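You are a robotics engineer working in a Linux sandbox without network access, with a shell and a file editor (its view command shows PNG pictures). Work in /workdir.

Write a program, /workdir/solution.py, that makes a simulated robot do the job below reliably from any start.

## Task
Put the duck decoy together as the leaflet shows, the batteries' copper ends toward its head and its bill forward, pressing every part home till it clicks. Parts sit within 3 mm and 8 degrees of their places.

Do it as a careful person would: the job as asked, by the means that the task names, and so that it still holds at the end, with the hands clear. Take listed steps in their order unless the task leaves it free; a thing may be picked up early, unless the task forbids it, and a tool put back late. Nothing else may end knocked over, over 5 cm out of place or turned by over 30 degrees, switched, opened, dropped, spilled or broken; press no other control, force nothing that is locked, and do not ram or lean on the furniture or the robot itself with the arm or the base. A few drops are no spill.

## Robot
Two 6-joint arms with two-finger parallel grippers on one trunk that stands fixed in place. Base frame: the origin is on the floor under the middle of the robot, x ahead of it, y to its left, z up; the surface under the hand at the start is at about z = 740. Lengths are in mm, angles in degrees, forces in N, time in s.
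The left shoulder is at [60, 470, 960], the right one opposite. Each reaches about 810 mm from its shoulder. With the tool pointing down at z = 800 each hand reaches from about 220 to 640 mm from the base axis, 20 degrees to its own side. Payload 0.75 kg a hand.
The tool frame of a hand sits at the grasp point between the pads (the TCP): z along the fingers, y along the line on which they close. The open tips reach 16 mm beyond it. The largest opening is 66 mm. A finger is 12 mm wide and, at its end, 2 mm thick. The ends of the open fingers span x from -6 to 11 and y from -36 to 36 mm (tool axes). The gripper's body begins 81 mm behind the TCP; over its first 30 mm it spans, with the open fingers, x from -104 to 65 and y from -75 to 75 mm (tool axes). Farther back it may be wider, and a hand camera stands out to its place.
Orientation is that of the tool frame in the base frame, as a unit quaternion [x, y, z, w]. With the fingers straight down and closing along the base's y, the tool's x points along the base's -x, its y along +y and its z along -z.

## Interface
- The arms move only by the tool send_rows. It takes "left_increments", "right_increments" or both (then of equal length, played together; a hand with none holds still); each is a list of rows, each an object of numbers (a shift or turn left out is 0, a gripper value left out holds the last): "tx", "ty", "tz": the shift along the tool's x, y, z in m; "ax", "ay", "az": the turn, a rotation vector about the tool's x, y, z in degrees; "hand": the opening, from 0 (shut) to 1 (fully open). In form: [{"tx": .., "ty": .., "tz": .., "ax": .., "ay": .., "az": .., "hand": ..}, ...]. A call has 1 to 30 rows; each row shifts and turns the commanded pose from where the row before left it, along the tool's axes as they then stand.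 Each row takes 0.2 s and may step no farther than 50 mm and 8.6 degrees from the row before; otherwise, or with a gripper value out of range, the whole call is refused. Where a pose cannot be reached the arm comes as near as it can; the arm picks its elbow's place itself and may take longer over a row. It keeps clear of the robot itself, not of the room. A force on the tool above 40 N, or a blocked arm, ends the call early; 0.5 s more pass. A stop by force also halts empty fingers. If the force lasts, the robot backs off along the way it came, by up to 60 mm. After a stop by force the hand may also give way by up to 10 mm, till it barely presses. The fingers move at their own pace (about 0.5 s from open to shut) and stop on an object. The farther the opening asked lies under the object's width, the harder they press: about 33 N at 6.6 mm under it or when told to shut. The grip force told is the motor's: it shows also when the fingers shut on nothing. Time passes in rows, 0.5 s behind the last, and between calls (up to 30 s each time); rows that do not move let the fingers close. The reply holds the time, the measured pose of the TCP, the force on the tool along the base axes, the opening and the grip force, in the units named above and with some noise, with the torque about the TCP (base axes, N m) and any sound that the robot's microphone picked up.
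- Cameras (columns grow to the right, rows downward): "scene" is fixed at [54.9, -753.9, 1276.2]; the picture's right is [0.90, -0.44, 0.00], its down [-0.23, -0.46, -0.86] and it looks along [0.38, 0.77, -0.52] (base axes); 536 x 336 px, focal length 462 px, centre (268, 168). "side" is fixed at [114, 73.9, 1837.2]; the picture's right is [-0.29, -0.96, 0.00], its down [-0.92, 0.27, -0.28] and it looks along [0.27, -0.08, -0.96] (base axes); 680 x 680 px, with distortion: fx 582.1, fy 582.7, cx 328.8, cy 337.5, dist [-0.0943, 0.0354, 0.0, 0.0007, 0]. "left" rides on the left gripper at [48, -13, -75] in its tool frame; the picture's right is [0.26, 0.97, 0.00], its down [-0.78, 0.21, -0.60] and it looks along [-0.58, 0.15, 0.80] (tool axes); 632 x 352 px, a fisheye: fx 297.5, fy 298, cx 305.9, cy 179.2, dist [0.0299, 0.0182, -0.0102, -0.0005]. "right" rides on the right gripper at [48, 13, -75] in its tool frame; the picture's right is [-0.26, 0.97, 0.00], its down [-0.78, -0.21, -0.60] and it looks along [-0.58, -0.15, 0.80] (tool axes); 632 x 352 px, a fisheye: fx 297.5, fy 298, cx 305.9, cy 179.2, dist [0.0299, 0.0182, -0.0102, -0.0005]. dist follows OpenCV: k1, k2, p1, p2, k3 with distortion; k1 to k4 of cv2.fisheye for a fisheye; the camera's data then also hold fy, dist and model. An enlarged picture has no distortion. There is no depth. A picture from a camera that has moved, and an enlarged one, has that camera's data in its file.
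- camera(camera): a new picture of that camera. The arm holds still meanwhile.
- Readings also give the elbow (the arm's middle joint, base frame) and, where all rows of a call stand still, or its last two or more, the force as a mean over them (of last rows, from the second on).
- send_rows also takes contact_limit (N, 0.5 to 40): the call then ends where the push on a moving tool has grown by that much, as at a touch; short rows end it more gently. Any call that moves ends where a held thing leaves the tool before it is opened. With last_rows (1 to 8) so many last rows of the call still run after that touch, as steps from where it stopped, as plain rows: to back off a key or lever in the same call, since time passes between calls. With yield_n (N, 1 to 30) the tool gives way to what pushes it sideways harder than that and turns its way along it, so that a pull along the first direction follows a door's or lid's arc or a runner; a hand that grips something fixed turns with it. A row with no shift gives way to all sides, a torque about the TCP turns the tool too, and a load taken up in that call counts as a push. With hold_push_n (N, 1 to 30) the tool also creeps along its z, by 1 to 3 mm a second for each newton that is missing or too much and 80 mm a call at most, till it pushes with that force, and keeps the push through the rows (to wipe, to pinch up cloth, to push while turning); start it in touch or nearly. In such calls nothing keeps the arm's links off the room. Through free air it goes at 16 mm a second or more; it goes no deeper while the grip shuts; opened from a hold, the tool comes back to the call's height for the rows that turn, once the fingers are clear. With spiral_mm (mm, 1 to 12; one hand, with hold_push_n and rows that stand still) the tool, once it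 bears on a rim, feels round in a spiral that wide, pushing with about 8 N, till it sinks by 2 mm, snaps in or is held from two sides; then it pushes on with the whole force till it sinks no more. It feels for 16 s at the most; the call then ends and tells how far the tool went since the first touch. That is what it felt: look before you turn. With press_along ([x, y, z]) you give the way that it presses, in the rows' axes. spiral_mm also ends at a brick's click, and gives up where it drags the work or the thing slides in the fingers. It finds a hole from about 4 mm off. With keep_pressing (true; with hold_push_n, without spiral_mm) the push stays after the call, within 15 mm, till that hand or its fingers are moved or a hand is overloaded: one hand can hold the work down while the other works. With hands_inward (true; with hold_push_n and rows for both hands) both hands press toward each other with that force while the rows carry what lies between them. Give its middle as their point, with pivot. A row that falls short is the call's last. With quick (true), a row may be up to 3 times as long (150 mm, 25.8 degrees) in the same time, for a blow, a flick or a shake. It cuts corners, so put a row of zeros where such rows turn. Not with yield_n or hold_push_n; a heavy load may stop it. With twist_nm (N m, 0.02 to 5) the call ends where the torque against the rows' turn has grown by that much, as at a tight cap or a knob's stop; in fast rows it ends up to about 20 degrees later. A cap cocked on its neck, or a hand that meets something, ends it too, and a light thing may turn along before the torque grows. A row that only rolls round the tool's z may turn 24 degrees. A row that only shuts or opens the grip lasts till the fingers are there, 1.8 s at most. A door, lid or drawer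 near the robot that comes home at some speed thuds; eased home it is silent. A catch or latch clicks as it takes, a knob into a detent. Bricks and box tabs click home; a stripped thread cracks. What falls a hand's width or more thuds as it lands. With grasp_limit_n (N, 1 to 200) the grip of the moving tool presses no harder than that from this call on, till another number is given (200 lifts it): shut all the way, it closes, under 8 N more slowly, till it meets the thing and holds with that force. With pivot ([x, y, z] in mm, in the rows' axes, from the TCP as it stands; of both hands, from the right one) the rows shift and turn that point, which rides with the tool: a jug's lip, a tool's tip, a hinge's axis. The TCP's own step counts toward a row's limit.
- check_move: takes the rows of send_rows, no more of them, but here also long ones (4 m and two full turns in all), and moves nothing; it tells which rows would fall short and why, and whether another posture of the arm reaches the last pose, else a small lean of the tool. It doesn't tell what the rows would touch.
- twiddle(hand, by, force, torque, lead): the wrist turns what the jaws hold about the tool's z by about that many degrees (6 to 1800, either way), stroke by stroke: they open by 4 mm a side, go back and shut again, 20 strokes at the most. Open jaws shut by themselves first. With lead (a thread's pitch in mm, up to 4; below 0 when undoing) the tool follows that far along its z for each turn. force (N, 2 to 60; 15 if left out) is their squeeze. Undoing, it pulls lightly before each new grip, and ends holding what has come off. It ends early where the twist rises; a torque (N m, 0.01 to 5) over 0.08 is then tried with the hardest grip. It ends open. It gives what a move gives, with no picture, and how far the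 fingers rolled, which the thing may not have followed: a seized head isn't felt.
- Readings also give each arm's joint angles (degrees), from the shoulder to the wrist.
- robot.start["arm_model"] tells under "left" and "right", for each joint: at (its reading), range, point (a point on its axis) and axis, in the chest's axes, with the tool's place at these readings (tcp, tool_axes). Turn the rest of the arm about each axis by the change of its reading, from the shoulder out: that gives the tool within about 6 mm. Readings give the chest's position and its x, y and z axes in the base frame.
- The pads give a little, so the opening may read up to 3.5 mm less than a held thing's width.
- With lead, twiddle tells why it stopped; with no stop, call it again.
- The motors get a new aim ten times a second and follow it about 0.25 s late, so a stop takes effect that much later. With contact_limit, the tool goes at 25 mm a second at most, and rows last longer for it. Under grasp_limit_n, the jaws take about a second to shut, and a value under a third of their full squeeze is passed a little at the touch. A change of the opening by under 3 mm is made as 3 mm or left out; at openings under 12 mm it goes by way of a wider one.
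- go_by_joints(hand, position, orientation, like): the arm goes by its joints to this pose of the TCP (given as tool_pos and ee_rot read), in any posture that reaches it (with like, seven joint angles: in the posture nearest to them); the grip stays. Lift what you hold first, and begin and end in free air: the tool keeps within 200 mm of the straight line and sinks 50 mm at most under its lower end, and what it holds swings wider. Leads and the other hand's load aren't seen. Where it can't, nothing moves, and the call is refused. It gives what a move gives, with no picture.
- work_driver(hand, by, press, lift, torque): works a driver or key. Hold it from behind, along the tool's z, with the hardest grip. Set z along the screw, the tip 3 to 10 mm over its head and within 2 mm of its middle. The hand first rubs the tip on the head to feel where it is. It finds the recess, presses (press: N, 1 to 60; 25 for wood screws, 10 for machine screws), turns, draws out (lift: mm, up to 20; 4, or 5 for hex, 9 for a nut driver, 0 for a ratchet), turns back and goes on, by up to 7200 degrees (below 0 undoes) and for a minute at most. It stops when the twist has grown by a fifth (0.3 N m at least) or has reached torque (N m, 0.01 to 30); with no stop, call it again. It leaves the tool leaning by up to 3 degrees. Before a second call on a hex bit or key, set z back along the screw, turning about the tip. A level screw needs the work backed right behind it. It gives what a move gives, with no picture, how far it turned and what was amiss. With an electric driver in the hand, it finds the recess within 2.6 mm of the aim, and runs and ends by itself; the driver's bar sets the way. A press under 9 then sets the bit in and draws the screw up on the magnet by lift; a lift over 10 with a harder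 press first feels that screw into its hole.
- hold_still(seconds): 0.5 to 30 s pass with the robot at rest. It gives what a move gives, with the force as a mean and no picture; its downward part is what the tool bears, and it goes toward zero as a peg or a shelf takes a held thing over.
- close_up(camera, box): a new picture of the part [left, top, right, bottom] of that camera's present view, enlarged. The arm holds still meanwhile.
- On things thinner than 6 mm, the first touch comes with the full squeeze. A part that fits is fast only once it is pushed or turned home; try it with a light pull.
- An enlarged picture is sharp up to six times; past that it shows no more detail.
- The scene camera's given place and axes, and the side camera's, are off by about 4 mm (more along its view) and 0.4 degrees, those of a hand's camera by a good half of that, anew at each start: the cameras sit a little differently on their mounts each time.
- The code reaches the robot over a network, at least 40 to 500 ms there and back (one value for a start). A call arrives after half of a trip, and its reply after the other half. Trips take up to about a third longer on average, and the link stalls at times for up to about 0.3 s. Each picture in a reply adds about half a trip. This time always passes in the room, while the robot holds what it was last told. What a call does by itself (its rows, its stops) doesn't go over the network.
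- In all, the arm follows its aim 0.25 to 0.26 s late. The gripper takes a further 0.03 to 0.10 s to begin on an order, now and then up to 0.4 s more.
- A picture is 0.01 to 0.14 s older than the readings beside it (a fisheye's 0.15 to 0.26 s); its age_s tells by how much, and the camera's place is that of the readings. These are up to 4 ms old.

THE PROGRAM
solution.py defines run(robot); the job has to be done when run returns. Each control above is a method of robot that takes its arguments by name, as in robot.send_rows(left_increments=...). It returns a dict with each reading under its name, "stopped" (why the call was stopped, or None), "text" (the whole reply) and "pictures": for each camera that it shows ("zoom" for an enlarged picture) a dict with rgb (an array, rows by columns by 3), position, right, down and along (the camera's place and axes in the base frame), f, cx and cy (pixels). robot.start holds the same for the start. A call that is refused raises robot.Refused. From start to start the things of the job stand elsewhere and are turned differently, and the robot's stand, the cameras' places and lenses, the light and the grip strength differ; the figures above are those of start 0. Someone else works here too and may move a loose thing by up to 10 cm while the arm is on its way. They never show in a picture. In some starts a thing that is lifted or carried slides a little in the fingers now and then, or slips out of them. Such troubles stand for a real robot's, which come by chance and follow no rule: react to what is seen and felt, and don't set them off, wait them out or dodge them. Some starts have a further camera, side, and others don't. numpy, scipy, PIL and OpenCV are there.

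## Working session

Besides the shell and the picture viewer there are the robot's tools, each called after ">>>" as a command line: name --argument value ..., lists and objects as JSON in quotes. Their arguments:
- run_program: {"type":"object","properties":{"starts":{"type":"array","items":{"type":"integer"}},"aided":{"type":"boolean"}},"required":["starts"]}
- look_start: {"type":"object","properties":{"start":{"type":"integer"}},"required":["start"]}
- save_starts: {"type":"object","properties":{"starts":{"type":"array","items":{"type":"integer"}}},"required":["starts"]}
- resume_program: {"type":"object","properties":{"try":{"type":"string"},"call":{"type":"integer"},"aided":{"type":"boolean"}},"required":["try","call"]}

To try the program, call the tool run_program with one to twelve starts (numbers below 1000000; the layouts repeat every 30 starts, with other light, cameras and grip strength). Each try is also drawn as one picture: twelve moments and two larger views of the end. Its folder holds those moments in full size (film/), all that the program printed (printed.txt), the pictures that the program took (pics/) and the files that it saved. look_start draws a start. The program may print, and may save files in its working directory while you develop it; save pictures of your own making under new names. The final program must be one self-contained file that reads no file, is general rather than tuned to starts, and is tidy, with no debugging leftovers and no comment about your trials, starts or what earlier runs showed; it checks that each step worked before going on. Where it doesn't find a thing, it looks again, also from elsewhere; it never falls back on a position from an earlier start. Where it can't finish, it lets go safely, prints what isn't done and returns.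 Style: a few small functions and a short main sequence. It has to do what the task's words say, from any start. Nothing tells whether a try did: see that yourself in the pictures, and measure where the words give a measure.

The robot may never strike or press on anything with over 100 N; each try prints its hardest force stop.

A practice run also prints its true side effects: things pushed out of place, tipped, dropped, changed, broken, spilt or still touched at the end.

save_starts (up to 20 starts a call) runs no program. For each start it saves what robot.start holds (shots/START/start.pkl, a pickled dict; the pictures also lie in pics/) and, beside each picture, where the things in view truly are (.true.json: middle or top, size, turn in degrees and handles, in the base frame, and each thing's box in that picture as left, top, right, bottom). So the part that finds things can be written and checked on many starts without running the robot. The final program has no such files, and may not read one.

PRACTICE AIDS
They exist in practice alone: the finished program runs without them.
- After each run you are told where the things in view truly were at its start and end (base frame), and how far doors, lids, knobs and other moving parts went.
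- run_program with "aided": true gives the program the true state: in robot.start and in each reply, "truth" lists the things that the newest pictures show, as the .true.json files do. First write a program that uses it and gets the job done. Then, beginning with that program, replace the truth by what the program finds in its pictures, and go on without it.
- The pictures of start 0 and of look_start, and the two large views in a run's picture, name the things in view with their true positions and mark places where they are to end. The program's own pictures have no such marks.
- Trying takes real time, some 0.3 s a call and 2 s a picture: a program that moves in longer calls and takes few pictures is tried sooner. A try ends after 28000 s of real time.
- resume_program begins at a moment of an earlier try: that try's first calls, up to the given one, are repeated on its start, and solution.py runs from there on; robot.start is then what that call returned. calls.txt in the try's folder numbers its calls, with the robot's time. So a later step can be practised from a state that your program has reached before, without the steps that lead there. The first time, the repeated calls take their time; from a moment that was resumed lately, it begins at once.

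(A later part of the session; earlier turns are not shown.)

>>> run_program --starts '[124,125,126,127,128,129]'

```text
start 124: the program ran to its end; ended at 942 s after 453 calls; force stops 0; side effects: none; picture: runs/046_start124/film.png
truly, at the start (base frame, mm): decoy battery middle [404.0, -386.0, 753.0], turned -72.0 degrees; decoy battery middle [658.0, -395.0, 753.0], turned 173.0 degrees; remote receiver middle [459.0, 99.0, 747.0], turned -11.0 degrees; battery hatch middle [442.0, 298.0, 752.0], turned 59.0 degrees; duck head middle [506.0, -373.0, 756.0], turned 133.0 degrees; decoy wing middle [316.0, 190.0, 759.0], turned 0.0 degrees; decoy wing middle [316.0, -300.0, 759.0], turned 180.0 degrees
truly, at the end (base frame, mm): decoy battery middle [463.0, -55.0, 849.0], turned 0.0 degrees; decoy battery middle [411.0, -55.0, 849.0], turned 1.0 degrees; remote receiver middle [366.0, -55.0, 844.0], turned -179.0 degrees; battery hatch middle [423.0, -55.0, 873.0], turned 180.0 degrees; duck head middle [554.0, -57.0, 892.0], turned -3.0 degrees; decoy wing middle [460.0, 127.0, 824.0], turned 0.0 degrees; decoy wing middle [460.0, -237.0, 824.0], turned 0.0 degrees; brown fuse middle [323.0, -665.0, 762.0], turned 0.0 degrees; yellow fuse middle [363.0, -665.0, 762.0], turned 0.0 degrees; green fuse middle [403.0, -665.0, 762.0], turned 0.0 degrees; orange fuse middle [443.0, -665.0, 762.0], turned 0.0 degrees; scrap tray middle [423.0, 583.0, 755.0], turned -90.0 degrees; red fuse middle [483.0, -665.0, 762.0], turned 0.0 degrees; white fuse middle [523.0, -665.0, 762.0], turned 0.0 degrees; blue fuse middle [563.0, -665.0, 762.0], turned 0.0 degrees
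the head is not as it was seen before
The decoy is put together.

start 125: the program ran to its end; ended at 996 s after 434 calls; force stops 0; side effects: none; picture: runs/046_start125/film.png
truly, at the start (base frame, mm): decoy battery middle [366.0, -272.0, 753.0], turned 149.0 degrees; decoy battery middle [543.0, -347.0, 757.0], turned 135.0 degrees; remote receiver middle [440.0, 57.0, 747.0], turned 54.0 degrees; battery hatch middle [517.0, 312.0, 752.0], turned 8.0 degrees; duck head middle [383.0, -407.0, 759.0], turned 102.0 degrees; decoy wing middle [266.0, 190.0, 759.0], turned 0.0 degrees; decoy wing middle [266.0, -300.0, 759.0], turned 180.0 degrees; green fuse middle [353.0, -665.0, 762.0], turned 0.0 degrees; orange fuse middle [393.0, -665.0, 762.0], turned 0.0 degrees; yellow fuse middle [313.0, -665.0, 762.0], turned 0.0 degrees; red fuse middle [433.0, -665.0, 762.0], turned 0.0 degrees; brown fuse middle [273.0, -665.0, 762.0], turned 0.0 degrees; white fuse middle [473.0, -665.0, 762.0], turned 0.0 degrees; blue fuse middle [513.0, -665.0, 762.0], turned 0.0 degrees; duck decoy leaflet middle [671.0, -19.0, 873.0], turned -90.0 degrees
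truly, at the end (base frame, mm): decoy battery middle [413.0, -55.0, 849.0], turned 0.0 degrees; decoy battery middle [361.0, -55.0, 849.0], turned 0.0 degrees; remote receiver middle [316.0, -55.0, 844.0], turned 179.0 degrees; battery hatch middle [373.0, -55.0, 873.0], turned 0.0 degrees; duck head middle [505.0, -56.0, 891.0], turned -1.0 degrees; decoy wing middle [410.0, 127.0, 824.0], turned 0.0 degrees; decoy wing middle [410.0, -237.0, 824.0], turned 0.0 degrees; brown fuse middle [273.0, -665.0, 762.0], turned 0.0 degrees; yellow fuse middle [313.0, -665.0, 762.0], turned 0.0 degrees; green fuse middle [353.0, -665.0, 762.0], turned 0.0 degrees; orange fuse middle [393.0, -665.0, 762.0], turned 0.0 degrees; scrap tray middle [373.0, 583.0, 755.0], turned -90.0 degrees; red fuse middle [433.0, -665.0, 762.0], turned 0.0 degrees; white fuse middle [473.0, -665.0, 762.0], turned 0.0 degrees; blue fuse middle [513.0, -665.0, 762.0], turned 0.0 degrees
The decoy is put together.

start 126: the program ran to its end; ended at 1170 s after 463 calls; force stops 0; side effects: none; picture: runs/046_start126/film.png
truly, at the start (base frame, mm): decoy battery middle [480.0, -230.0, 753.0], turned -135.0 degrees; decoy battery middle [407.0, -306.0, 753.0], turned 170.0 degrees; remote receiver middle [506.0, 205.0, 747.0], turned -143.0 degrees; battery hatch middle [480.0, 323.0, 752.0], turned -116.0 degrees; duck head middle [473.0, -66.0, 759.0], turned -29.0 degrees; decoy wing middle [316.0, 340.0, 759.0], turned 0.0 degrees; decoy wing middle [316.0, -150.0, 759.0], turned -180.0 degrees; duck decoy leaflet middle [698.0, 164.0, 873.0], turned -88.0 degrees
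truly, at the end (base frame, mm): decoy battery middle [463.0, 95.0, 849.0], turned 0.0 degrees; decoy battery middle [411.0, 95.0, 849.0], turned 1.0 degrees; remote receiver middle [-144.0, -136.0, 53.0], turned -146.0 degrees; battery hatch middle [480.0, 323.0, 752.0], turned -116.0 degrees; duck head middle [473.0, -66.0, 759.0], turned -29.0 degrees; decoy wing middle [316.0, 340.0, 759.0], turned 0.0 degrees; decoy wing middle [316.0, -150.0, 759.0], turned -180.0 degrees; brown fuse middle [323.0, -515.0, 762.0], turned 0.0 degrees; yellow fuse middle [363.0, -515.0, 762.0], turned 0.0 degrees; green fuse middle [403.0, -515.0, 762.0], turned 0.0 degrees; orange fuse middle [443.0, -515.0, 762.0], turned 0.0 degrees; scrap tray middle [423.0, 733.0, 755.0], turned -90.0 degrees; red fuse middle [483.0, -515.0, 762.0], turned 0.0 degrees; white fuse middle [523.0, -515.0, 762.0], turned 0.0 degrees; fuse block lid middle [550.0, -720.0, 767.0], turned -90.0 degrees
the left arm was stopped: stopped in row 20 (left hand): the held thing left the tool; the commanded pose is now the measured one
the receiver is not in sight
Not fitted: receiver, hatch, head, wing, wing

start 127: the program ran to its end; ended at 1082 s after 484 calls; force stops 0; side effects: none; picture: runs/046_start127/film.png
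truly, at the start (base frame, mm): decoy battery middle [351.0, -177.0, 753.0], turned 52.0 degrees; decoy battery middle [597.0, -403.0, 753.0], turned 68.0 degrees; remote receiver middle [397.0, 303.0, 747.0], turned -10.0 degrees; battery hatch middle [411.0, 168.0, 752.0], turned -33.0 degrees; duck head middle [377.0, -336.0, 759.0], turned 21.0 degrees; decoy wing middle [266.0, 240.0, 759.0], turned 0.0 degrees; decoy wing middle [266.0, -250.0, 759.0], turned 180.0 degrees; duck decoy leaflet middle [627.0, 78.0, 873.0], turned -84.0 degrees; orange fuse middle [393.0, -615.0, 762.0], turned 0.0 degrees; green fuse middle [353.0, -615.0, 762.0], turned 0.0 degrees; red fuse middle [433.0, -615.0, 762.0], turned 0.0 degrees; yellow fuse middle [313.0, -615.0, 762.0], turned 0.0 degrees; white fuse middle [473.0, -615.0, 762.0], turned 0.0 degrees; brown fuse middle [273.0, -615.0, 762.0], turned 0.0 degrees; blue fuse middle [513.0, -615.0, 762.0], turned 0.0 degrees
truly, at the end (base frame, mm): decoy battery middle [361.0, -5.0, 849.0], turned 0.0 degrees; decoy battery middle [413.0, -5.0, 849.0], turned 0.0 degrees; remote receiver middle [316.0, -5.0, 844.0], turned 0.0 degrees; battery hatch middle [373.0, -5.0, 873.0], turned -180.0 degrees; duck head middle [504.0, -6.0, 892.0], turned 1.0 degrees; decoy wing middle [410.0, 177.0, 824.0], turned 0.0 degrees; decoy wing middle [410.0, -187.0, 824.0], turned 0.0 degrees; brown fuse middle [273.0, -615.0, 762.0], turned 0.0 degrees; yellow fuse middle [313.0, -615.0, 762.0], turned 0.0 degrees; green fuse middle [353.0, -615.0, 762.0], turned 0.0 degrees; orange fuse middle [393.0, -615.0, 762.0], turned 0.0 degrees; scrap tray middle [373.0, 633.0, 755.0], turned -90.0 degrees; red fuse middle [433.0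, -615.0, 762.0], turned 0.0 degrees; white fuse middle [473.0, -615.0, 762.0], turned 0.0 degrees; blue fuse middle [513.0, -615.0, 762.0], turned 0.0 degrees; fuse block lid middle [500.0, -820.0, 767.0], turned -90.0 degrees
The decoy is put together.

start 128: the program ran to its end; ended at 1401 s after 575 calls; force stops 0; side effects: none; picture: runs/046_start128/film.png
truly, at the start (base frame, mm): decoy battery middle [321.0, -146.0, 753.0], turned -23.0 degrees; decoy battery middle [434.0, -357.0, 753.0], turned -53.0 degrees; remote receiver middle [480.0, 183.0, 747.0], turned 179.0 degrees; battery hatch middle [521.0, 309.0, 752.0], turned -11.0 degrees; duck head middle [533.0, 75.0, 759.0], turned -156.0 degrees; decoy wing middle [316.0, 190.0, 759.0], turned 0.0 degrees; decoy wing middle [316.0, -300.0, 759.0], turned -180.0 degrees
truly, at the end (base frame, mm): decoy battery middle [411.0, -55.0, 849.0], turned 0.0 degrees; decoy battery middle [463.0, -55.0, 849.0], turned 0.0 degrees; remote receiver middle [366.0, -55.0, 844.0], turned 179.0 degrees; battery hatch middle [423.0, -55.0, 873.0], turned 180.0 degrees; duck head middle [554.0, -57.0, 892.0], turned 1.0 degrees; decoy wing middle [460.0, 127.0, 824.0], turned 0.0 degrees; decoy wing middle [460.0, -237.0, 824.0], turned 0.0 degrees; brown fuse middle [323.0, -665.0, 762.0], turned 0.0 degrees; yellow fuse middle [363.0, -665.0, 762.0], turned 0.0 degrees; scrap tray middle [423.0, 583.0, 755.0], turned -90.0 degrees
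the receiver is not as it was seen before
The decoy is put together.

start 129: the program ran to its end; ended at 1046 s after 522 calls; force stops 0; side effects: none; picture: runs/046_start129/film.png
truly, at the start (base frame, mm): decoy battery middle [466.0, -182.0, 753.0], turned -156.0 degrees; decoy battery middle [676.0, -298.0, 753.0], turned -57.0 degrees; remote receiver middle [647.0, 350.0, 747.0], turned 177.0 degrees; battery hatch middle [510.0, 268.0, 752.0], turned 4.0 degrees; duck head middle [456.0, -46.0, 759.0], turned -36.0 degrees; decoy wing middle [316.0, 340.0, 759.0], turned 0.0 degrees; decoy wing middle [316.0, -150.0, 759.0], turned 180.0 degrees; duck decoy leaflet middle [727.0, 95.0, 873.0], turned -90.0 degrees
truly, at the end (base frame, mm): decoy battery middle [463.0, 95.0, 849.0], turned 0.0 degrees; decoy battery middle [411.0, 95.0, 849.0], turned 0.0 degrees; remote receiver middle [366.0, 95.0, 844.0], turned -179.0 degrees; battery hatch middle [423.0, 95.0, 873.0], turned 0.0 degrees; duck head middle [554.0, 98.0, 892.0], turned 3.0 degrees; decoy wing middle [460.0, 277.0, 824.0], turned 0.0 degrees; decoy wing middle [460.0, -87.0, 824.0], turned 0.0 degrees; brown fuse middle [323.0, -515.0, 762.0], turned 0.0 degrees; yellow fuse middle [363.0, -515.0, 762.0], turned 0.0 degrees; green fuse middle [403.0, -515.0, 762.0], turned 0.0 degrees; orange fuse middle [443.0, -515.0, 762.0], turned 0.0 degrees; scrap tray middle [423.0, 733.0, 755.0], turned -90.0 degrees; red fuse middle [483.0, -515.0, 762.0], turned 0.0 degrees; white fuse middle [523.0, -515.0, 762.0], turned 0.0 degrees; fuse block lid middle [550.0, -720.0, 767.0], turned -90.0 degrees
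The decoy is put together.
```

```bash
cd /workdir; ls runs/046_start126 runs/046_start126/film; cat runs/046_start126/printed.txt; grep -n "left the tool" runs/046_start126/calls.txt | head; awk 'NR>=150 && NR<=260' runs/046_start126/calls.txt | cut -c1-220
```

```text
runs/046_start126:
calls.txt
film
film.png
pics
printed.txt
solution.py

runs/046_start126/film:
00_0s.png
01_41s.png
02_84s.png
03_138s.png
04_198s.png
05_287s.png
06_362s.png
07_503s.png
08_693s.png
09_869s.png
10_1025s.png
11_1170s.png
the left arm was stopped: stopped in row 20 (left hand): the held thing left the tool; the commanded pose is now the measured one
the receiver is not in sight
Not fitted: receiver, hatch, head, wing, wing
150 370.2 s hold_still
151 371.4 s hold_still
152 375.3 s go_by_joints
153 380.2 s send_rows
154 381.6 s send_rows
155 382.6 s go_by_joints
156 386.7 s send_rows
157 387.0 s close_up
158 389.8 s send_rows
159 391.2 s send_rows
160 393.4 s send_rows
161 395.3 s send_rows
162 398.4 s send_rows
163 398.8 s close_up
164 400.5 s hold_still
165 402.0 s go_by_joints
166 408.9 s send_rows
167 410.7 s send_rows
168 411.0 s close_up
169 412.8 s send_rows
170 413.8 s go_by_joints
171 420.7 s send_rows
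172 422.3 s send_rows
173 422.6 s close_up
174 425.1 s send_rows
175 426.6 s send_rows
176 427.9 s send_rows
177 429.8 s send_rows
178 431.2 s send_rows
179 432.4 s send_rows
180 434.0 s send_rows
181 436.4 s send_rows
182 437.7 s hold_still
183 438.0 s close_up
184 440.0 s hold_still
185 441.2 s go_by_joints
186 447.1 s send_rows
187 448.1 s go_by_joints
188 452.6 s send_rows
189 452.9 s close_up
190 455.8 s go_by_joints
191 460.2 s send_rows
192 460.6 s close_up
193 463.8 s go_by_joints
194 468.3 s send_rows
195 469.9 s send_rows
196 471.7 s send_rows
197 473.4 s send_rows
198 475.0 s send_rows
199 476.6 s send_rows
200 478.2 s send_rows
201 480.4 s send_rows
202 481.9 s send_rows
203 483.7 s send_rows
204 485.1 s send_rows
205 486.7 s send_rows
206 489.2 s send_rows
207 490.5 s hold_still
208 491.8 s hold_still
209 494.6 s send_rows
210 495.7 s go_by_joints
211 502.7 s send_rows
212 503.0 s close_up
213 506.0 s send_rows
214 507.8 s send_rows
215 509.4 s send_rows
216 512.2 s send_rows
217 512.5 s close_up
218 514.2 s hold_still
219 515.9 s go_by_joints
220 522.9 s send_rows
221 526.8 s send_rows
222 527.0 s close_up
223 528.9 s send_rows
224 529.9 s go_by_joints
225 534.5 s send_rows
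226 534.8 s close_up
227 537.6 s send_rows
228 539.7 s send_rows
229 541.1 s send_rows
230 542.5 s send_rows
231 544.1 s send_rows
232 546.5 s send_rows
233 547.8 s hold_still
234 548.1 s close_up
235 549.8 s hold_still
236 551.4 s go_by_joints
237 558.3 s send_rows
238 560.5 s send_rows
239 561.5 s go_by_joints
240 565.6 s send_rows
241 565.9 s close_up
242 567.5 s send_rows
243 568.6 s go_by_joints
244 575.3 s send_rows
245 575.5 s close_up
246 578.4 s send_rows
247 579.8 s send_rows
248 581.2 s send_rows
249 582.7 s send_rows
250 584.5 s send_rows
251 585.9 s send_rows
252 587.3 s send_rows
253 589.0 s send_rows
254 591.8 s send_rows
255 593.1 s hold_still
256 593.4 s close_up
257 595.1 s hold_still
258 596.4 s go_by_joints
259 600.7 s send_rows
260 601.7 s go_by_joints
```

View /workdir/runs/046_start126/film.png

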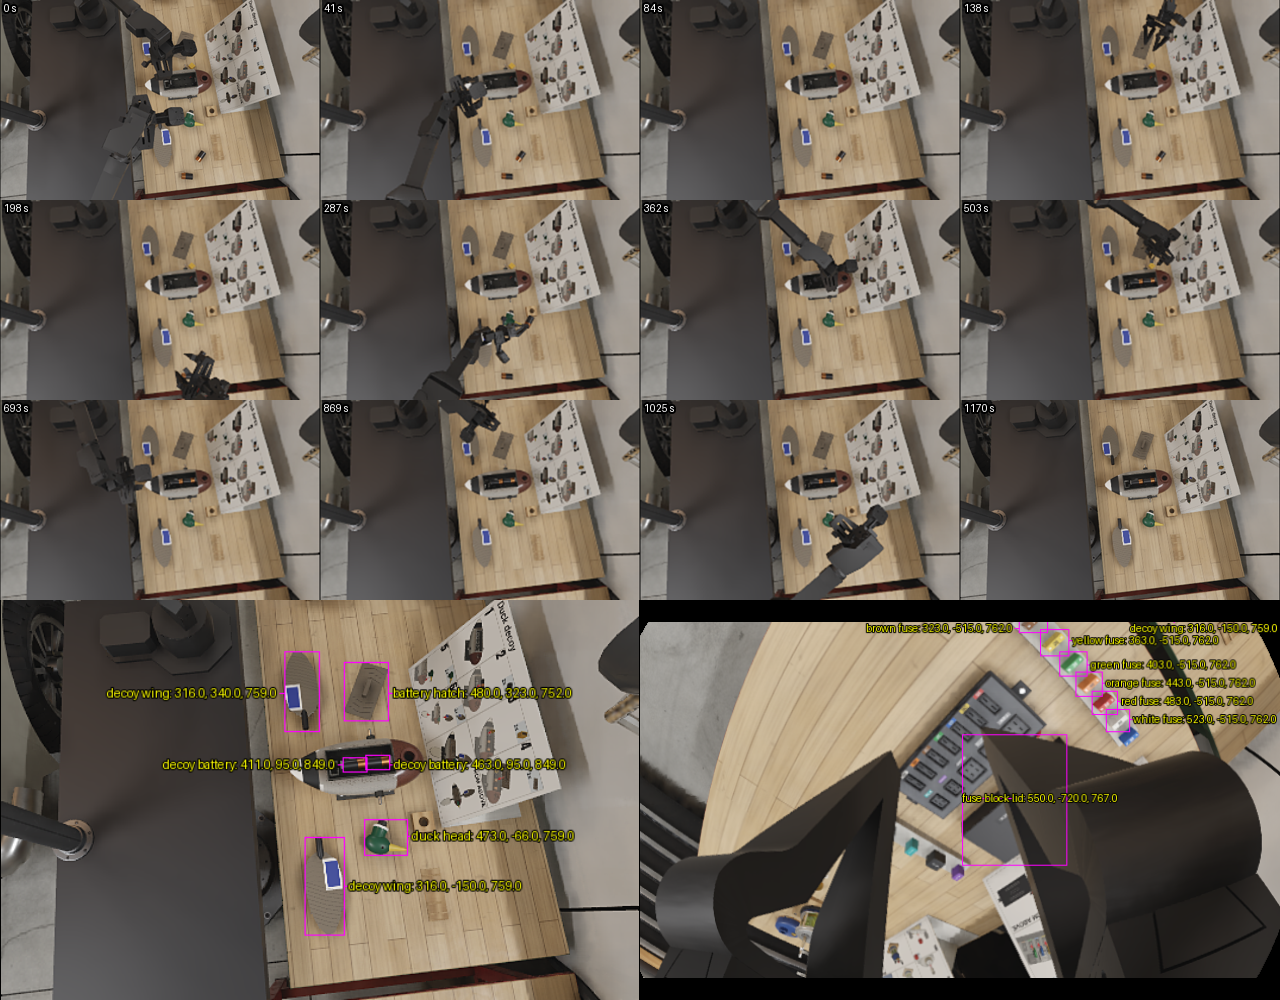

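```bash
cd /workdir; sed -n 420,900p solution.py
```

```text
BATTERY = Shape([Solid(np.r_[rod(0, (0, 0, 0), (-24.4, 7), 12.9), ring(0, (-25, 0, 0), 12.3)], MOSTLY_DARK),
                 Solid(np.r_[rod(0, (0, 0, 0), (7, 22.9), 12.9), ring(0, (23.5, 0, 0), 12.3)], COPPER)],
                [(ring(0, (-25.1, 0, 0), 10), LIGHT), (ring(0, (24.8, 0, 0), 3.5), ANY)])
CASE = Shape([Solid(box((-6.8, 6.8), (-12.8, 12.8), (-12, 12)), YELLOW)])
RECEIVER = Shape(CASE.solids, [(rect((-4, 4), (-9, 9), 12.5), DARK)])
LEAFLET = Shape([Solid(np.r_[rect((0, 193), (-210, 210), 0), rect((135, 139), (-210, 210), 265)])],
                [(np.array([(0, -210, 1), (0, 210, 1), (135, 210, 265), (135, -210, 265)]) + [-.5, 0, .3], PAPER)])
# To keep clear of, in the duck's frame: the receiver's socket, the block, the wings' pads, the wall, the neighbours.
FIXTURES = Shape([Solid(box(*sides)) for sides in (
    ((115, 164), (-153, -104), (TABLE, TABLE + 22)), ((420, 450), (-2000, 2000), (TABLE, 600)),
    ((-400, 450), (495, 2000), (TABLE, TABLE + 50)), ((-400, 450), (-2000, -560), (TABLE, TABLE + 50)))]
    + [Solid(box(x, np.multiply(y, side), z)) for side in (1, -1) for x, y, z in (
        ((-66.7, -46.9), (13.4, 15.9), (-36, -23.6)), ((-141, -71), (198, 305), (TABLE, TABLE + 17)),
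        ((145, 450), (600, 2000), (TABLE, 145)))])
# The robot's own stand, in the base frame.
STAND = Shape([Solid(box((-400, 185), (-640, 640), (700, 838)))]
              + [Solid(rod(2, (60, y, 0), (838, 1000), 85)) for y in (-470, 470)])


# ---------------------------------------------------------------- the arms

LOWEST, HIGHEST = np.array([-120, -90, 14, -172, 12, -172]), np.array([130, 69, 160, 172, 123, 172])
UPPER_ARM, LOWER_ARM, HAND = np.array([59.55, 0, 300]), 300., 199.75
SWING = np.array([6, 4, 6, 10, 10, 10])  # what the joints can follow in one row
STRIDE = np.array([2, 2, 2, 4, 4, 6])  # between the postures at which a way is checked
FINE = np.array([.05, .05, .07, .12, .12, .3])  # the least move that is worth making
STIFFNESS = np.array([4, 6, 5, 1.6, 2.2, 1.6])  # N m a degree
WIDEST, EMPTY, PACE = 66., 1., 15  # the jaws open, and shut on nothing; mm a row in free air near things


def about_y(angle):
    c, s = np.cos(np.radians(angle)), np.sin(np.radians(angle))
    return np.array([[c, 0, s], [0, 1, 0], [-s, 0, c]])


def about_z(angle):
    c, s = np.cos(np.radians(angle)), np.sin(np.radians(angle))
    return np.array([[c, -s, 0], [s, c, 0], [0, 0, 1]])


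class Arm:
    """One arm. Its joint angles q are the true ones: the readings plus the errors found by calibration."""

    def __init__(self, robot, name):
        self.robot, self.name, self.side = robot, name, 1 if name == "right" else -1
        self.shoulder = np.array([60, -470 * self.side, 960.])
        self.error = np.zeros(12)  # of the six joints, then the nudge of the camera on its mount
        self.trim = np.zeros((2, 6))  # what the commands lack for joints that move down, and up
        self.held = None  # a part and its pose in the tool frame
        self.clicked = False  # whether a part was last heard going home
        self.clicks = 0  # the parts heard going home, less those heard coming out
        self.note(robot.hold_still(seconds=1.5))
        self.aim, self.lens = self.read, robot.camera(camera=name)["pictures"][name]
        self.mount = inv(self.forward(self.read)) @ camera_pose(self.lens)

    q = property(lambda self: self.read + self.error[:6])
    tool = property(lambda self: self.forward(self.q))

    def links(self, q):
        """The poses of the forearm, at the elbow, and of the tool."""
        R = about_z(self.side * q[0]) @ about_y(q[1])
        forearm = pose(R @ about_y(q[2]), self.shoulder + R @ UPPER_ARM)
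        R = forearm[:3, :3] @ about_z(self.side * q[3]) @ about_y(q[4]) @ about_z(self.side * q[5])
        return forearm, pose(R, forearm[:3, 3] + LOWER_ARM * forearm[:3, 2] + HAND * R[:, 2])

    def forward(self, q):
        return self.links(q)[1]

    def sight_line(self, read, error):
        """True poses of the tool and the camera at these joint readings, given the arm's errors."""
        tool = self.forward(read + error[:6])
        return tool, tool @ nudge(self.mount, error[6:])

    def body(self, q, width):
        """Shapes and poses of the forearm and the hand."""
        return list(zip((FOREARM, hand_shape(round(width))), self.links(q)))

    def load(self):
        """The same for what the hand holds, if anything."""
        return [(self.held[0].shape, self.tool @ self.held[1])] if self.held else []

    def points(self, q, width):
        forearm, tool = self.links(q)
        return np.r_[carry(forearm, FOREARM.skin(22.)), carry(tool, hand_points(round(width)))]

    def joints(self, T):
        """The joint angles for a tool pose, or for an array of them."""
        x, y, z = np.moveaxis(T[..., :3, 3] - HAND * T[..., :3, 2] - self.shoulder, -1, 0)
        upper, kink = np.linalg.norm(UPPER_ARM), np.arctan2(UPPER_ARM[0], UPPER_ARM[2])
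        cosine = (x * x + y * y + z * z - upper ** 2 - LOWER_ARM ** 2) / (2 * upper * LOWER_ARM)
        pan, bend = np.arctan2(y, x), np.arccos(np.clip(cosine, -1, 1))
        lean = np.arctan2(np.hypot(x, y), z) - np.arctan2(np.sin(bend), upper / LOWER_ARM + np.cos(bend))
        x, y, z = np.moveaxis(T[..., :3, :3], (-2, -1), (0, 1))
        x, y = np.cos(pan) * x + np.sin(pan) * y, np.cos(pan) * y - np.sin(pan) * x
        x, z = np.cos(lean + bend) * x - np.sin(lean + bend) * z, np.cos(lean + bend) * z + np.sin(lean + bend) * x
        wrist = np.arctan2(y[2], x[2]), np.arccos(np.clip(z[2], -1, 1)), np.arctan2(z[1], -z[0])
        q = np.degrees(np.stack([pan, lean - kink, bend + kink, *wrist], axis=-1))
        return q * [self.side, 1, 1, self.side, 1, self.side]

    def spare(self, T):
        """How far the joints are from their limits at a tool pose; below 0 it is out of reach."""
        q = self.joints(T) - self.error[:6]
        return np.minimum((q - LOWEST) / [1, 1, 2.5, 1, 1, 1], HIGHEST - q).min(-1)

    def note(self, reply):
        """Takes in a reply's readings."""
        def reading(what):
            return reply[f"{self.name}_{what}"]
        self.read = self.joints(pose(Rotation.from_quat(reading("ee_rot")).as_matrix(), reading("tool_pos")))
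        self.width, self.force, self.angles = reading("grip_width"), np.array(reading("force")), reading("joint angles")
        self.empty = self.width < EMPTY or reading("grip_force") < 5

    def hear(self, reply):
        """Takes in a move's reply, and listens for a part going home or coming out."""
        self.note(reply)
        for sound in re.findall("snap|click|pop", str(reply.get("heard"))):
            self.clicked = sound != "pop"
            self.clicks += 1 if self.clicked else -1

    def anchor(self, aim):
        """Sets the robot's commanded pose, which stops and pressing shift in unknown ways, by joint angles."""
        T = self.forward(aim)
        if self.spare(self.forward(aim + self.error[:6])) > 0:
            with suppress(self.robot.Refused):
                self.hear(self.robot.go_by_joints(hand=self.name, position=T[:3, 3].tolist(), like=self.angles,
                                                  orientation=Rotation.from_matrix(T[:3, :3]).as_quat().tolist()))
                self.aim = aim

    def play(self, rows, **how):
        """Plays rows; gives the reason if they were stopped."""
        for k in range(0, len(rows), 30):
            reply = self.robot.send_rows(**{self.name + "_increments": rows[k:k + 30]}, **how)
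            self.hear(reply)
            if reply["stopped"] or how:
                self.aim = self.read
                self.anchor(self.command(self.q, 0))
                return reply["stopped"]
        return None

    def send(self, rows):
        stopped = self.play(rows)
        if stopped:
            raise Trouble(f"the {self.name} arm was stopped: {stopped}")

    def feel(self, way, force):
        """Presses along a way, feels round for the hole, and pushes on into it with this force."""
        along = way @ self.forward(self.read)[:3, :3]
        self.play([{}] * 3, hold_push_n=force, spiral_mm=4, press_along=along.tolist())

    def rows(self, aim, step):
        """The rows that take the commanded joint angles to these. They are rounded as the robot would round them."""
        n, excess = int(np.max(np.abs(aim - self.aim) / SWING)) + 1, 2
        while excess > 1:
            poses = [self.forward(q) for q in np.linspace(self.aim, aim, n + 1)]
            excess = np.max(np.array([apart(A, B) for A, B in zip(poses, poses[1:])]) / [step, min(8, step / 4)])
            n = max(n + 1, int(n * excess))
        rows, at = [], poses[0]
        for T in poses[1:]:
            move = gap(inv(at) @ T, np.eye(4))
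            move = np.r_[move[:3].round(1), move[3:].round(2)]
            rows.append(dict(zip(("tx", "ty", "tz", "ax", "ay", "az"), np.r_[move[:3] / 1000, move[3:]].tolist())))
            at = at @ nudge(np.eye(4), move)
        self.aim = self.joints(at)
        return rows

    def command(self, q, way):
        """The command that holds the joints at q, ahead of their sag and of the friction of those that move a way."""
        elbow, wrist = carry(self.links(q)[0], [(0, 0, 0), (0, 0, LOWER_ARM)]) - self.shoulder
        load = (np.hypot(*elbow[:2]) * .6 + np.hypot(*wrist[:2])) / 72
        sag, friction = np.array([[0, .2 + .16 * load, .25, 0, 0, 0], [.15, .2 + .12 * load, .38, .15, .2, .15]])
        return q - self.error[:6] - sag + way * friction + (self.trim[0] * (1 - way) + self.trim[1] * (1 + way)) / 2

    def move(self, path, step):
        """Moves through these joint angles; at the pace for free air it learns from what it misses."""
        rows, last, way = [], self.q, np.zeros(6)
        for q in path:
            moving = np.abs(q - last) > FINE
            turned, way = np.any(moving & (np.sign(q - last) != way)), np.where(moving, np.sign(q - last), way)
            rows += self.rows(self.command(last, way * .9), 30) if turned and step < 20 else []
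            rows += self.rows(self.command(q, way), step)
            last = np.where(moving, q, last)
        self.send(rows + [{}])
        if step == PACE:
            self.trim = np.clip(self.trim + .6 * np.clip(path[-1] - self.q, -.4, .4) * [way < 0, way > 0], -.6, .6)

    def line(self, T):
        """Joint angles along the straight way to T; what the hand holds turns about its own origin."""
        grip = self.held[1] if self.held else np.eye(4)
        start, way = self.tool @ grip, gap(T @ grip, self.tool @ grip)
        n = int(np.max(apart(T, self.tool) / [10, 4])) + 1
        poses = np.array([nudge(start, way * k / n) @ inv(grip) for k in range(n + 1)])
        if self.spare(poses[1:]).min() < -4 or np.abs(np.diff(self.joints(poses), axis=0)).max() > 25:
            raise Trouble(f"the {self.name} arm cannot go straight on from here")
        return np.clip(self.joints(poses[1:]), LOWEST - 1 + self.error[:6], HIGHEST + 1 + self.error[:6])

    def straight(self, T, step=PACE):
        self.move(self.line(T), step)

    def settle(self, T, along, tolerance):
        """Goes straight to T through free air, and works off what friction has left; along one way it matters less."""
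        for count in range(5):
            self.straight(T)
            miss = gap(self.tool, T)
            if np.linalg.norm(np.r_[miss[:3] - .7 * along * (along @ miss[:3]), miss[3:] / 2]) < tolerance:
                return
            if count and np.linalg.norm(miss[:3]) > 8:
                raise Trouble(f"something is in the {self.name} hand's way")

    def lean(self, T, point, force):
        """Pushes on a point with this force, by leading the soft joints' command past the pose T."""
        q, at = self.joints(T), carry(inv(T), point)
        slopes = [(carry(self.forward(q + d / 100), at) - point) * 100 for d in np.eye(6)]
        way = np.clip((self.joints(shift(*unit(force) * 2) @ T) - q) / FINE, -1, 1)
        lead = np.degrees(slopes @ force) / 1000 / STIFFNESS
        return self.play(self.rows(self.command(q, way) + lead, 8) + [{}])

    def grip(self, width):
        self.send([{"hand": min(width / WIDEST, 1.)}, {}])

    def look(self, point, radius, covers=()):
        """A view of the ball round a point."""
        X = carry(inv(self.tool @ self.mount), point)
        off = np.arctan2(np.hypot(*X[:2]), X[2])
        centre = unit(X[:2]) * off * (1 + .04 * off ** 2) * self.lens["f"] + [self.lens["cx"], self.lens["cy"]]
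        size, half = self.lens["rgb"].shape[1::-1], np.arctan(radius / np.linalg.norm(X)) * self.lens["f"]
        centre = np.clip(centre, 0, size)
        corners = np.clip([centre - half, centre + half], 0, size).astype(int)
        picture = self.robot.close_up(camera=self.name, box=corners.ravel().tolist())["pictures"]["zoom"]
        self.read = self.joints(camera_pose(picture) @ inv(self.mount))
        return View(picture, self, covers)


# ---------------------------------------------------------------- the bench: where things are, and the free ways

class Bench:
    """The two arms, and what they have found of the duck, the leaflet and the parts."""

    def __init__(self, robot, parts):
        self.robot, self.arms = robot, [Arm(robot, "right"), Arm(robot, "left")]
        self.duck, self.leaflet, self.parts, self.sightings = None, None, parts, []
        self.random = np.random.default_rng(0)

    @property
    def table(self):
        return self.duck[2, 3] + TABLE

    def other(self, arm):
        return self.arms[arm is self.arms[0]]

    def refresh(self):
        reply = self.robot.hold_still(seconds=.5)
        for arm in self.arms:
            arm.note(reply)

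    def things(self, *but):
        """Shapes and poses of what has been found on the bench."""
        return ([(shape, T) for shape, T in ((DUCK, self.duck), (LEAFLET, self.leaflet)) if T is not None]
                + [(part.shape, part.place.pose) for part in self.parts if part.place and part not in but])

    def room(self, points, *but, limit=30., besides=()):
        """How near the points come to anything, up to limit."""
        if self.duck is None:
            return min(limit, points[:, 2].min() - RIM - 135)
        limit, zones = min(limit, points[:, 2].min() - self.table), [(FIXTURES, self.duck), (STAND, np.eye(4))]
        if self.leaflet is None:
            zones += [(LEAFLET, self.duck @ shift(145, y, TABLE)) for y in (-90, 90)]
        for shape, T in [*self.things(*but), *zones, *besides]:
            limit = shape.distance(T, points, limit)
        return limit

    def clearance(self, arm, q, limit=30.):
        """How near the arm, with what it holds, comes to anything, the other arm included."""
        points, other = arm.points(q, arm.width), self.other(arm)
        if arm.held:
            points = np.r_[points, carry(arm.forward(q) @ arm.held[1], arm.held[0].shape.skin())]
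        return self.room(points, limit=limit, besides=other.body(other.q, other.width) + other.load())

    def free_way(self, arm, goal):
        """The stops on a free way to these joint angles; random ways grow from both its ends till two meet."""
        ends = [(arm.forward(q)[:3, 3], self.clearance(arm, q) - 2) for q in (arm.q, goal)]
        trees = [[arm.q]], [[goal]]

        def free(q):
            need = min([25] + [room + .2 * np.linalg.norm(arm.forward(q)[:3, 3] - at) for at, room in ends])
            return self.clearance(arm, q) >= need

        def passable(a, b):
            between = np.linspace(a, b, int(np.max(np.abs(b - a) / STRIDE)) + 2)
            return all(free(q) for q in self.random.permutation(between))

        if passable(arm.q, goal):
            return [goal]
        for count in range(1500):
            mine, others = trees[count % 2], trees[1 - count % 2]
            way = mine[int(len(mine) * self.random.uniform() ** 2)]
            back, rise, wobble = self.random.uniform(0, [60, 150, min(count / 20, 3)])
            T = shift(z=rise) @ arm.forward(way[-1]) @ shift(z=-back)
            T = nudge(T, self.random.normal(0, wobble, 6) * [15, 15, 15, 5, 5, 5])
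            stop = arm.joints(T)
            if arm.spare(T) > 0 and passable(way[-1], stop):
                mine.append(way + [stop])
                for other in others[0], others[-1]:
                    if passable(stop, other[-1]):
                        return (mine[-1] + other[::-1])[::1 - count % 2 * 2][1:]
        raise Trouble(f"there is no free way for the {arm.name} arm")

    def travel(self, arm, goal):
        arm.anchor(arm.aim)
        arm.move(self.free_way(arm, goal), 45)

    def park(self, arm):
        if arm.q[0] > -25:
            self.travel(arm, np.array([-35, -20, 105, 0, 95, 0.]))

    def use(self, arm):
        """Gets the other arm out of this one's way, unless it holds a part."""
        if not self.other(arm).held:
            self.park(self.other(arm))
        return arm

    def viewpoints(self, arm, target, distances, slant=50, room=45, count=60):
        """Joint angles from which the arm's camera sees the target past its fingers."""
        found, ray, other = [], arm.mount[:3, :3] @ unit(np.array([0, -.33, 1])), self.other(arm)
        busy = other.body(other.q, other.width) if other.held else []
        screens = [(shape, T, target + 20 * UP) for shape, T in self.things()[:2]]
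        screens += [(shape, T, target) for shape, T in busy + [(STAND, np.eye(4))]]
        for _ in range(3000):
            lean = turn(z=self.random.uniform(-180, 180)) @ turn(y=180 - slant * self.random.uniform() ** .5)
            camera = shift(*target) @ lean @ turn(z=self.random.uniform(-180, 180))
            camera = camera @ shift(z=-self.random.uniform(*distances))
            tool = camera @ turn(*np.degrees(np.cross(ray, [0, 0, 1]))) @ shift(*-arm.mount[:3, 3])
            if (arm.spare(tool) > 5
                    and self.room(arm.points(arm.joints(tool), WIDEST), limit=room, besides=busy + other.load()) >= room
                    and not any(shape.hides(T, camera[:3, 3], [point])[0] for shape, T, point in screens)):
                found.append(arm.joints(tool))
            if len(found) == count:
                break
        return found

    def view_from(self, arm, q, target, radius, covers=()):
        self.travel(self.use(arm), q)
        return arm.look(target, radius, covers)

    def view_of(self, target, radius, distances, but=(), toward=np.zeros(3)):
        """A view of the target from a posture near the present one, if possible from the side toward; or None."""
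        for slant, arm in product((55 if toward.any() else 25, 60), self.arms[::1 if target[1] < 0 else -1]):
            spots = not arm.held and self.viewpoints(arm, target, distances, slant, 35, 12)
            if spots:
                eyes = unit(np.array([(arm.forward(q) @ arm.mount)[:3, 3] for q in spots]) - target)
                cost = np.abs(spots - arm.q) @ [1, 1, 1, .5, .5, .3] - 400 * eyes @ toward
                return self.view_from(arm, spots[cost.argmin()], target, radius, self.things(*but))
        return None

    def find_duck(self):
        """Looks over the bench until the body's bay shows."""
        guesses = [shift(x, y, RIM) @ turn(z=yaw)
                   for x, y, yaw in product((380, 450, 520), range(-320, 401, 60), range(-9, 10, 3))]
        for y, arm in product((0, -200, 200, 0, -350, 350), self.arms):
            target = np.array([450, y, RIM])
            spots = y * arm.side < 150 and self.viewpoints(arm, target, (350, 430), 35, count=15)
            if spots:
                view = self.view_from(arm, min(spots, key=lambda q: np.abs(q - arm.q).sum()), target, 260)
                shown = [T for T in guesses if view.shows(T[None, :3, 3])[0]]
                match = best_fit(DUCK, [view], search(DUCK, view, shown, 70, 8), [20, 20, 20, 5, 5, 5])
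                if match.share > .78 and match.count > 170:
                    self.duck = shift(*match.pose[:2, 3], RIM)
                    self.sightings = [(arm, view.read, view.inward @ match.pose)]
                    return self.calibrate()
        raise Trouble("the duck's body is not in sight")

    def sight_duck(self, view):
        """Finds the duck in a view and learns from it."""
        axis = self.duck[:3, 3] - view.eye
        guesses = [nudge(self.duck, np.r_[axis * k, unit(axis) * a]) for k in (0, -.06, .06) for a in range(-9, 10, 3)]
        found = [self.duck] + search(DUCK, view, guesses, np.linalg.norm(axis) / 3.5, 6)
        match = best_fit(DUCK, [view], found, [10, 10, 10, 4, 4, 4])
        if match.share > .72:
            self.sightings.append((view.arm, view.read, view.inward @ match.pose))
            self.calibrate()

    def calibrate(self):
        """Fits the duck's pose and both arms' errors to all sightings of the duck."""
        usual = np.tile([.6, .6, .6, 2, 2, 3, 2, 2, 2, .25, .25, .25], 2)

        def misfit(x):
            duck, errors = shift(*x[:3]) @ turn(z=x[3]), dict(zip(self.arms, x[4:].reshape(2, 12)))
            each = [gap(arm.sight_line(read, errors[arm])[1] @ T, duck) for arm, read, T in self.sightings]
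            return np.r_[np.ravel(each / np.repeat([.4, .25], 3)), (x[2] - RIM) / 2, x[4:] / usual]

        x = np.r_[self.duck[:3, 3], gap(self.duck, np.eye(4))[5], self.arms[0].error, self.arms[1].error]
        x = least_squares(misfit, x, loss="soft_l1", f_scale=2, max_nfev=20).x
        self.duck, self.arms[0].error, self.arms[1].error = shift(*x[:3]) @ turn(z=x[3]), x[4:16], x[16:]
        off = np.abs(misfit(x)[:6 * len(self.sightings)]).reshape(-1, 6).max(1)
        if len(off) > 5 and off.max() > 6:
            del self.sightings[off.argmax()]
            self.calibrate()

    def learn_arm(self, arm):
        """Views the duck from postures as unlike as may be, which shows the arm's errors."""
        chosen, target = [arm.q], carry(self.duck, (15, 0, 0))
        for count, distances, slant in ((7, (190, 330), 50), (3, (190, 330), 50), (5, (300, 450), 65)):
            spots = self.viewpoints(arm, target, distances, slant, count=120)
            for _ in range(count if spots else 0):
                unlike = [np.linalg.norm((chosen - q) * [3, 2, 2, 1, 2, .5], axis=1).min() for q in spots]
                chosen.append(spots[np.argmax(unlike)])
            for q in sorted(chosen[-count:] if spots else [], key=lambda q: q[3]):
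                self.sight_duck(self.view_from(arm, q, target, 110))
            if sum(seer is arm for seer, _, _ in self.sightings) >= 7:
                return
        raise Trouble(f"the {arm.name} hand's camera does not make out the duck")


# ---------------------------------------------------------------- the parts

FAN = [turn(y=pitch) for pitch in range(-45, 46, 15)]
PLAY = 8  # the jaws open this much wider than a part
# tool is in the part's frame and includes lean, which the jaws square up. Only a firm grasp serves for fitting.
Grasp = namedtuple("Grasp", "tool width firm risk lean", defaults=(0, np.eye(4)))
# Where a part can be. In a seat, out leads out of it; the part is past its mouth, and then clear, so far out.
Place = namedtuple("Place", "pose out mouth clear", defaults=(UP, 0, 0))


def grasps(frames, reach, width, firm=True, risk=0):
    """The fingers come down each frame's z and close along its y, with their tips so far past its origin."""
    return [Grasp(F @ turn(y=180) @ turn(z=flip) @ shift(-2.3, 0, reach - 16), width, firm, risk)
            for F in frames for flip in (0, 180)]


class Part:
    """A part with its grasps, its poses at rest on the table, and the turns that leave it the same (twins).

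    If it has a top, the shut fingers can press it home there.
    """

    def __init__(self, name, shape, tint, holds, rests, seat, twins=(np.eye(4),), top=None, side=0):
        self.name, self.shape, self.tint, self.seat, self.twins = name, shape, tint, seat, np.array(twins)
        self.grasps = [g for g in holds if shape.distance(inv(g.tool), hand_points(g.width + PLAY), 2) >= 1.8]
        self.pokes = [g for lean, yaw in product((0, 15, 30, 45), range(0, 360, 45)) if top
                      for g in grasps([shift(z=top) @ turn(z=yaw) @ turn(x=lean)], 0, 0, risk=lean / 4)]
        rests = [T @ shift(*-shape.middle) for T in rests]
        self.rests = [shift(z=-carry(T, shape.points)[:, 2].min()) @ T for T in rests]
        self.side, self.place, self.lost_at, self.firm, self.home = side, None, None, True, False
        self.misses = self.misses_at_grasp = 0

    def forget(self, T):
        """Marks the part as one to be looked for, first round this pose."""
        self.place, self.lost_at = None, T[:3, 3]


def battery(x, slant=0.):
    """With a slant it comes down toward the contact ahead of it."""
    holds = grasps(FAN, 6, 26) + grasps([turn(z=90) @ F for F in FAN], 6, 50, False)
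    holds += grasps([shift(x=18 * end) @ turn(y=pitch * end)
                     for end in (1, -1) for pitch in range(-45, 91, 15)], 5, 26, False)
    seat = Place(shift(x, 0, -16.6), unit(np.array([-slant, 0, 1])), 24, 48)
    return Part("battery", BATTERY, DARK, holds, [np.eye(4)], seat,
                [turn(x=roll) for roll in (0, 180, 135, -135, 90, -90, 10, -10, 20, -20)], 12.9)


def receiver():
    holds = grasps([shift(z=z) @ turn(y=pitch) for z in (1, 5) for pitch in range(-135, 136, 15)], 2, 26)
    holds += grasps([turn(y=face) @ turn(z=90) @ F for face in (-90, 90) for F in FAN], 2, 25, False)
    holds += grasps([turn(z=90) @ turn(y=pitch) for pitch in range(0, 360, 45)], -2, 14, False)
    return Part("receiver", RECEIVER, YELLOW, holds, [turn(y=90), turn(), turn(x=90), turn(x=180)],
                Place(shift(-56.8, 0, -21.5), UP, 11, 52), [np.eye(4), turn(z=180)], 12.5)


def hatch():
    holds = [g for (yaw, width), F in product(((0, 12), (90, 47)), FAN)
             for g in grasps([shift(z=12) @ turn(z=yaw) @ F], 4.5, width, risk=20 * (1 - F[2, 2]))]
    holds += grasps([turn(y=180) @ shift(x, 0, 3.5) @ F for x in (-40, 0, 40) for F in FAN[1:-1]], 1, 60, False)
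    return Part("hatch", HATCH, DARK, holds, [turn(), turn(x=153), turn(x=180)], Place(np.eye(4), UP, 7, 30),
                [np.eye(4), turn(z=180)], 18)


def head():
    neck = [shift(z=9.5) @ turn(z=side * around) @ turn(y=90 - min(rise, (around - 80) * .8))
            for side in (1, -1) for around in (60, 75, 90, 100, 110, 120, 135, 150) for rise in (-40, -20, 0, 20, 40)]
    holds = grasps(np.unique(neck, axis=0), 6, 35) + grasps([shift(6, 0, 40) @ F for F in FAN], 10, 41, True, 2)
    holds += grasps([shift(z=9.5) @ turn(y=-90) @ F for F in FAN[1:-1]], 6, 35, True, 10)
    holds += grasps([shift(46, 0, 34.4) @ turn(y=14) @ turn(x=side * roll) @ F
```

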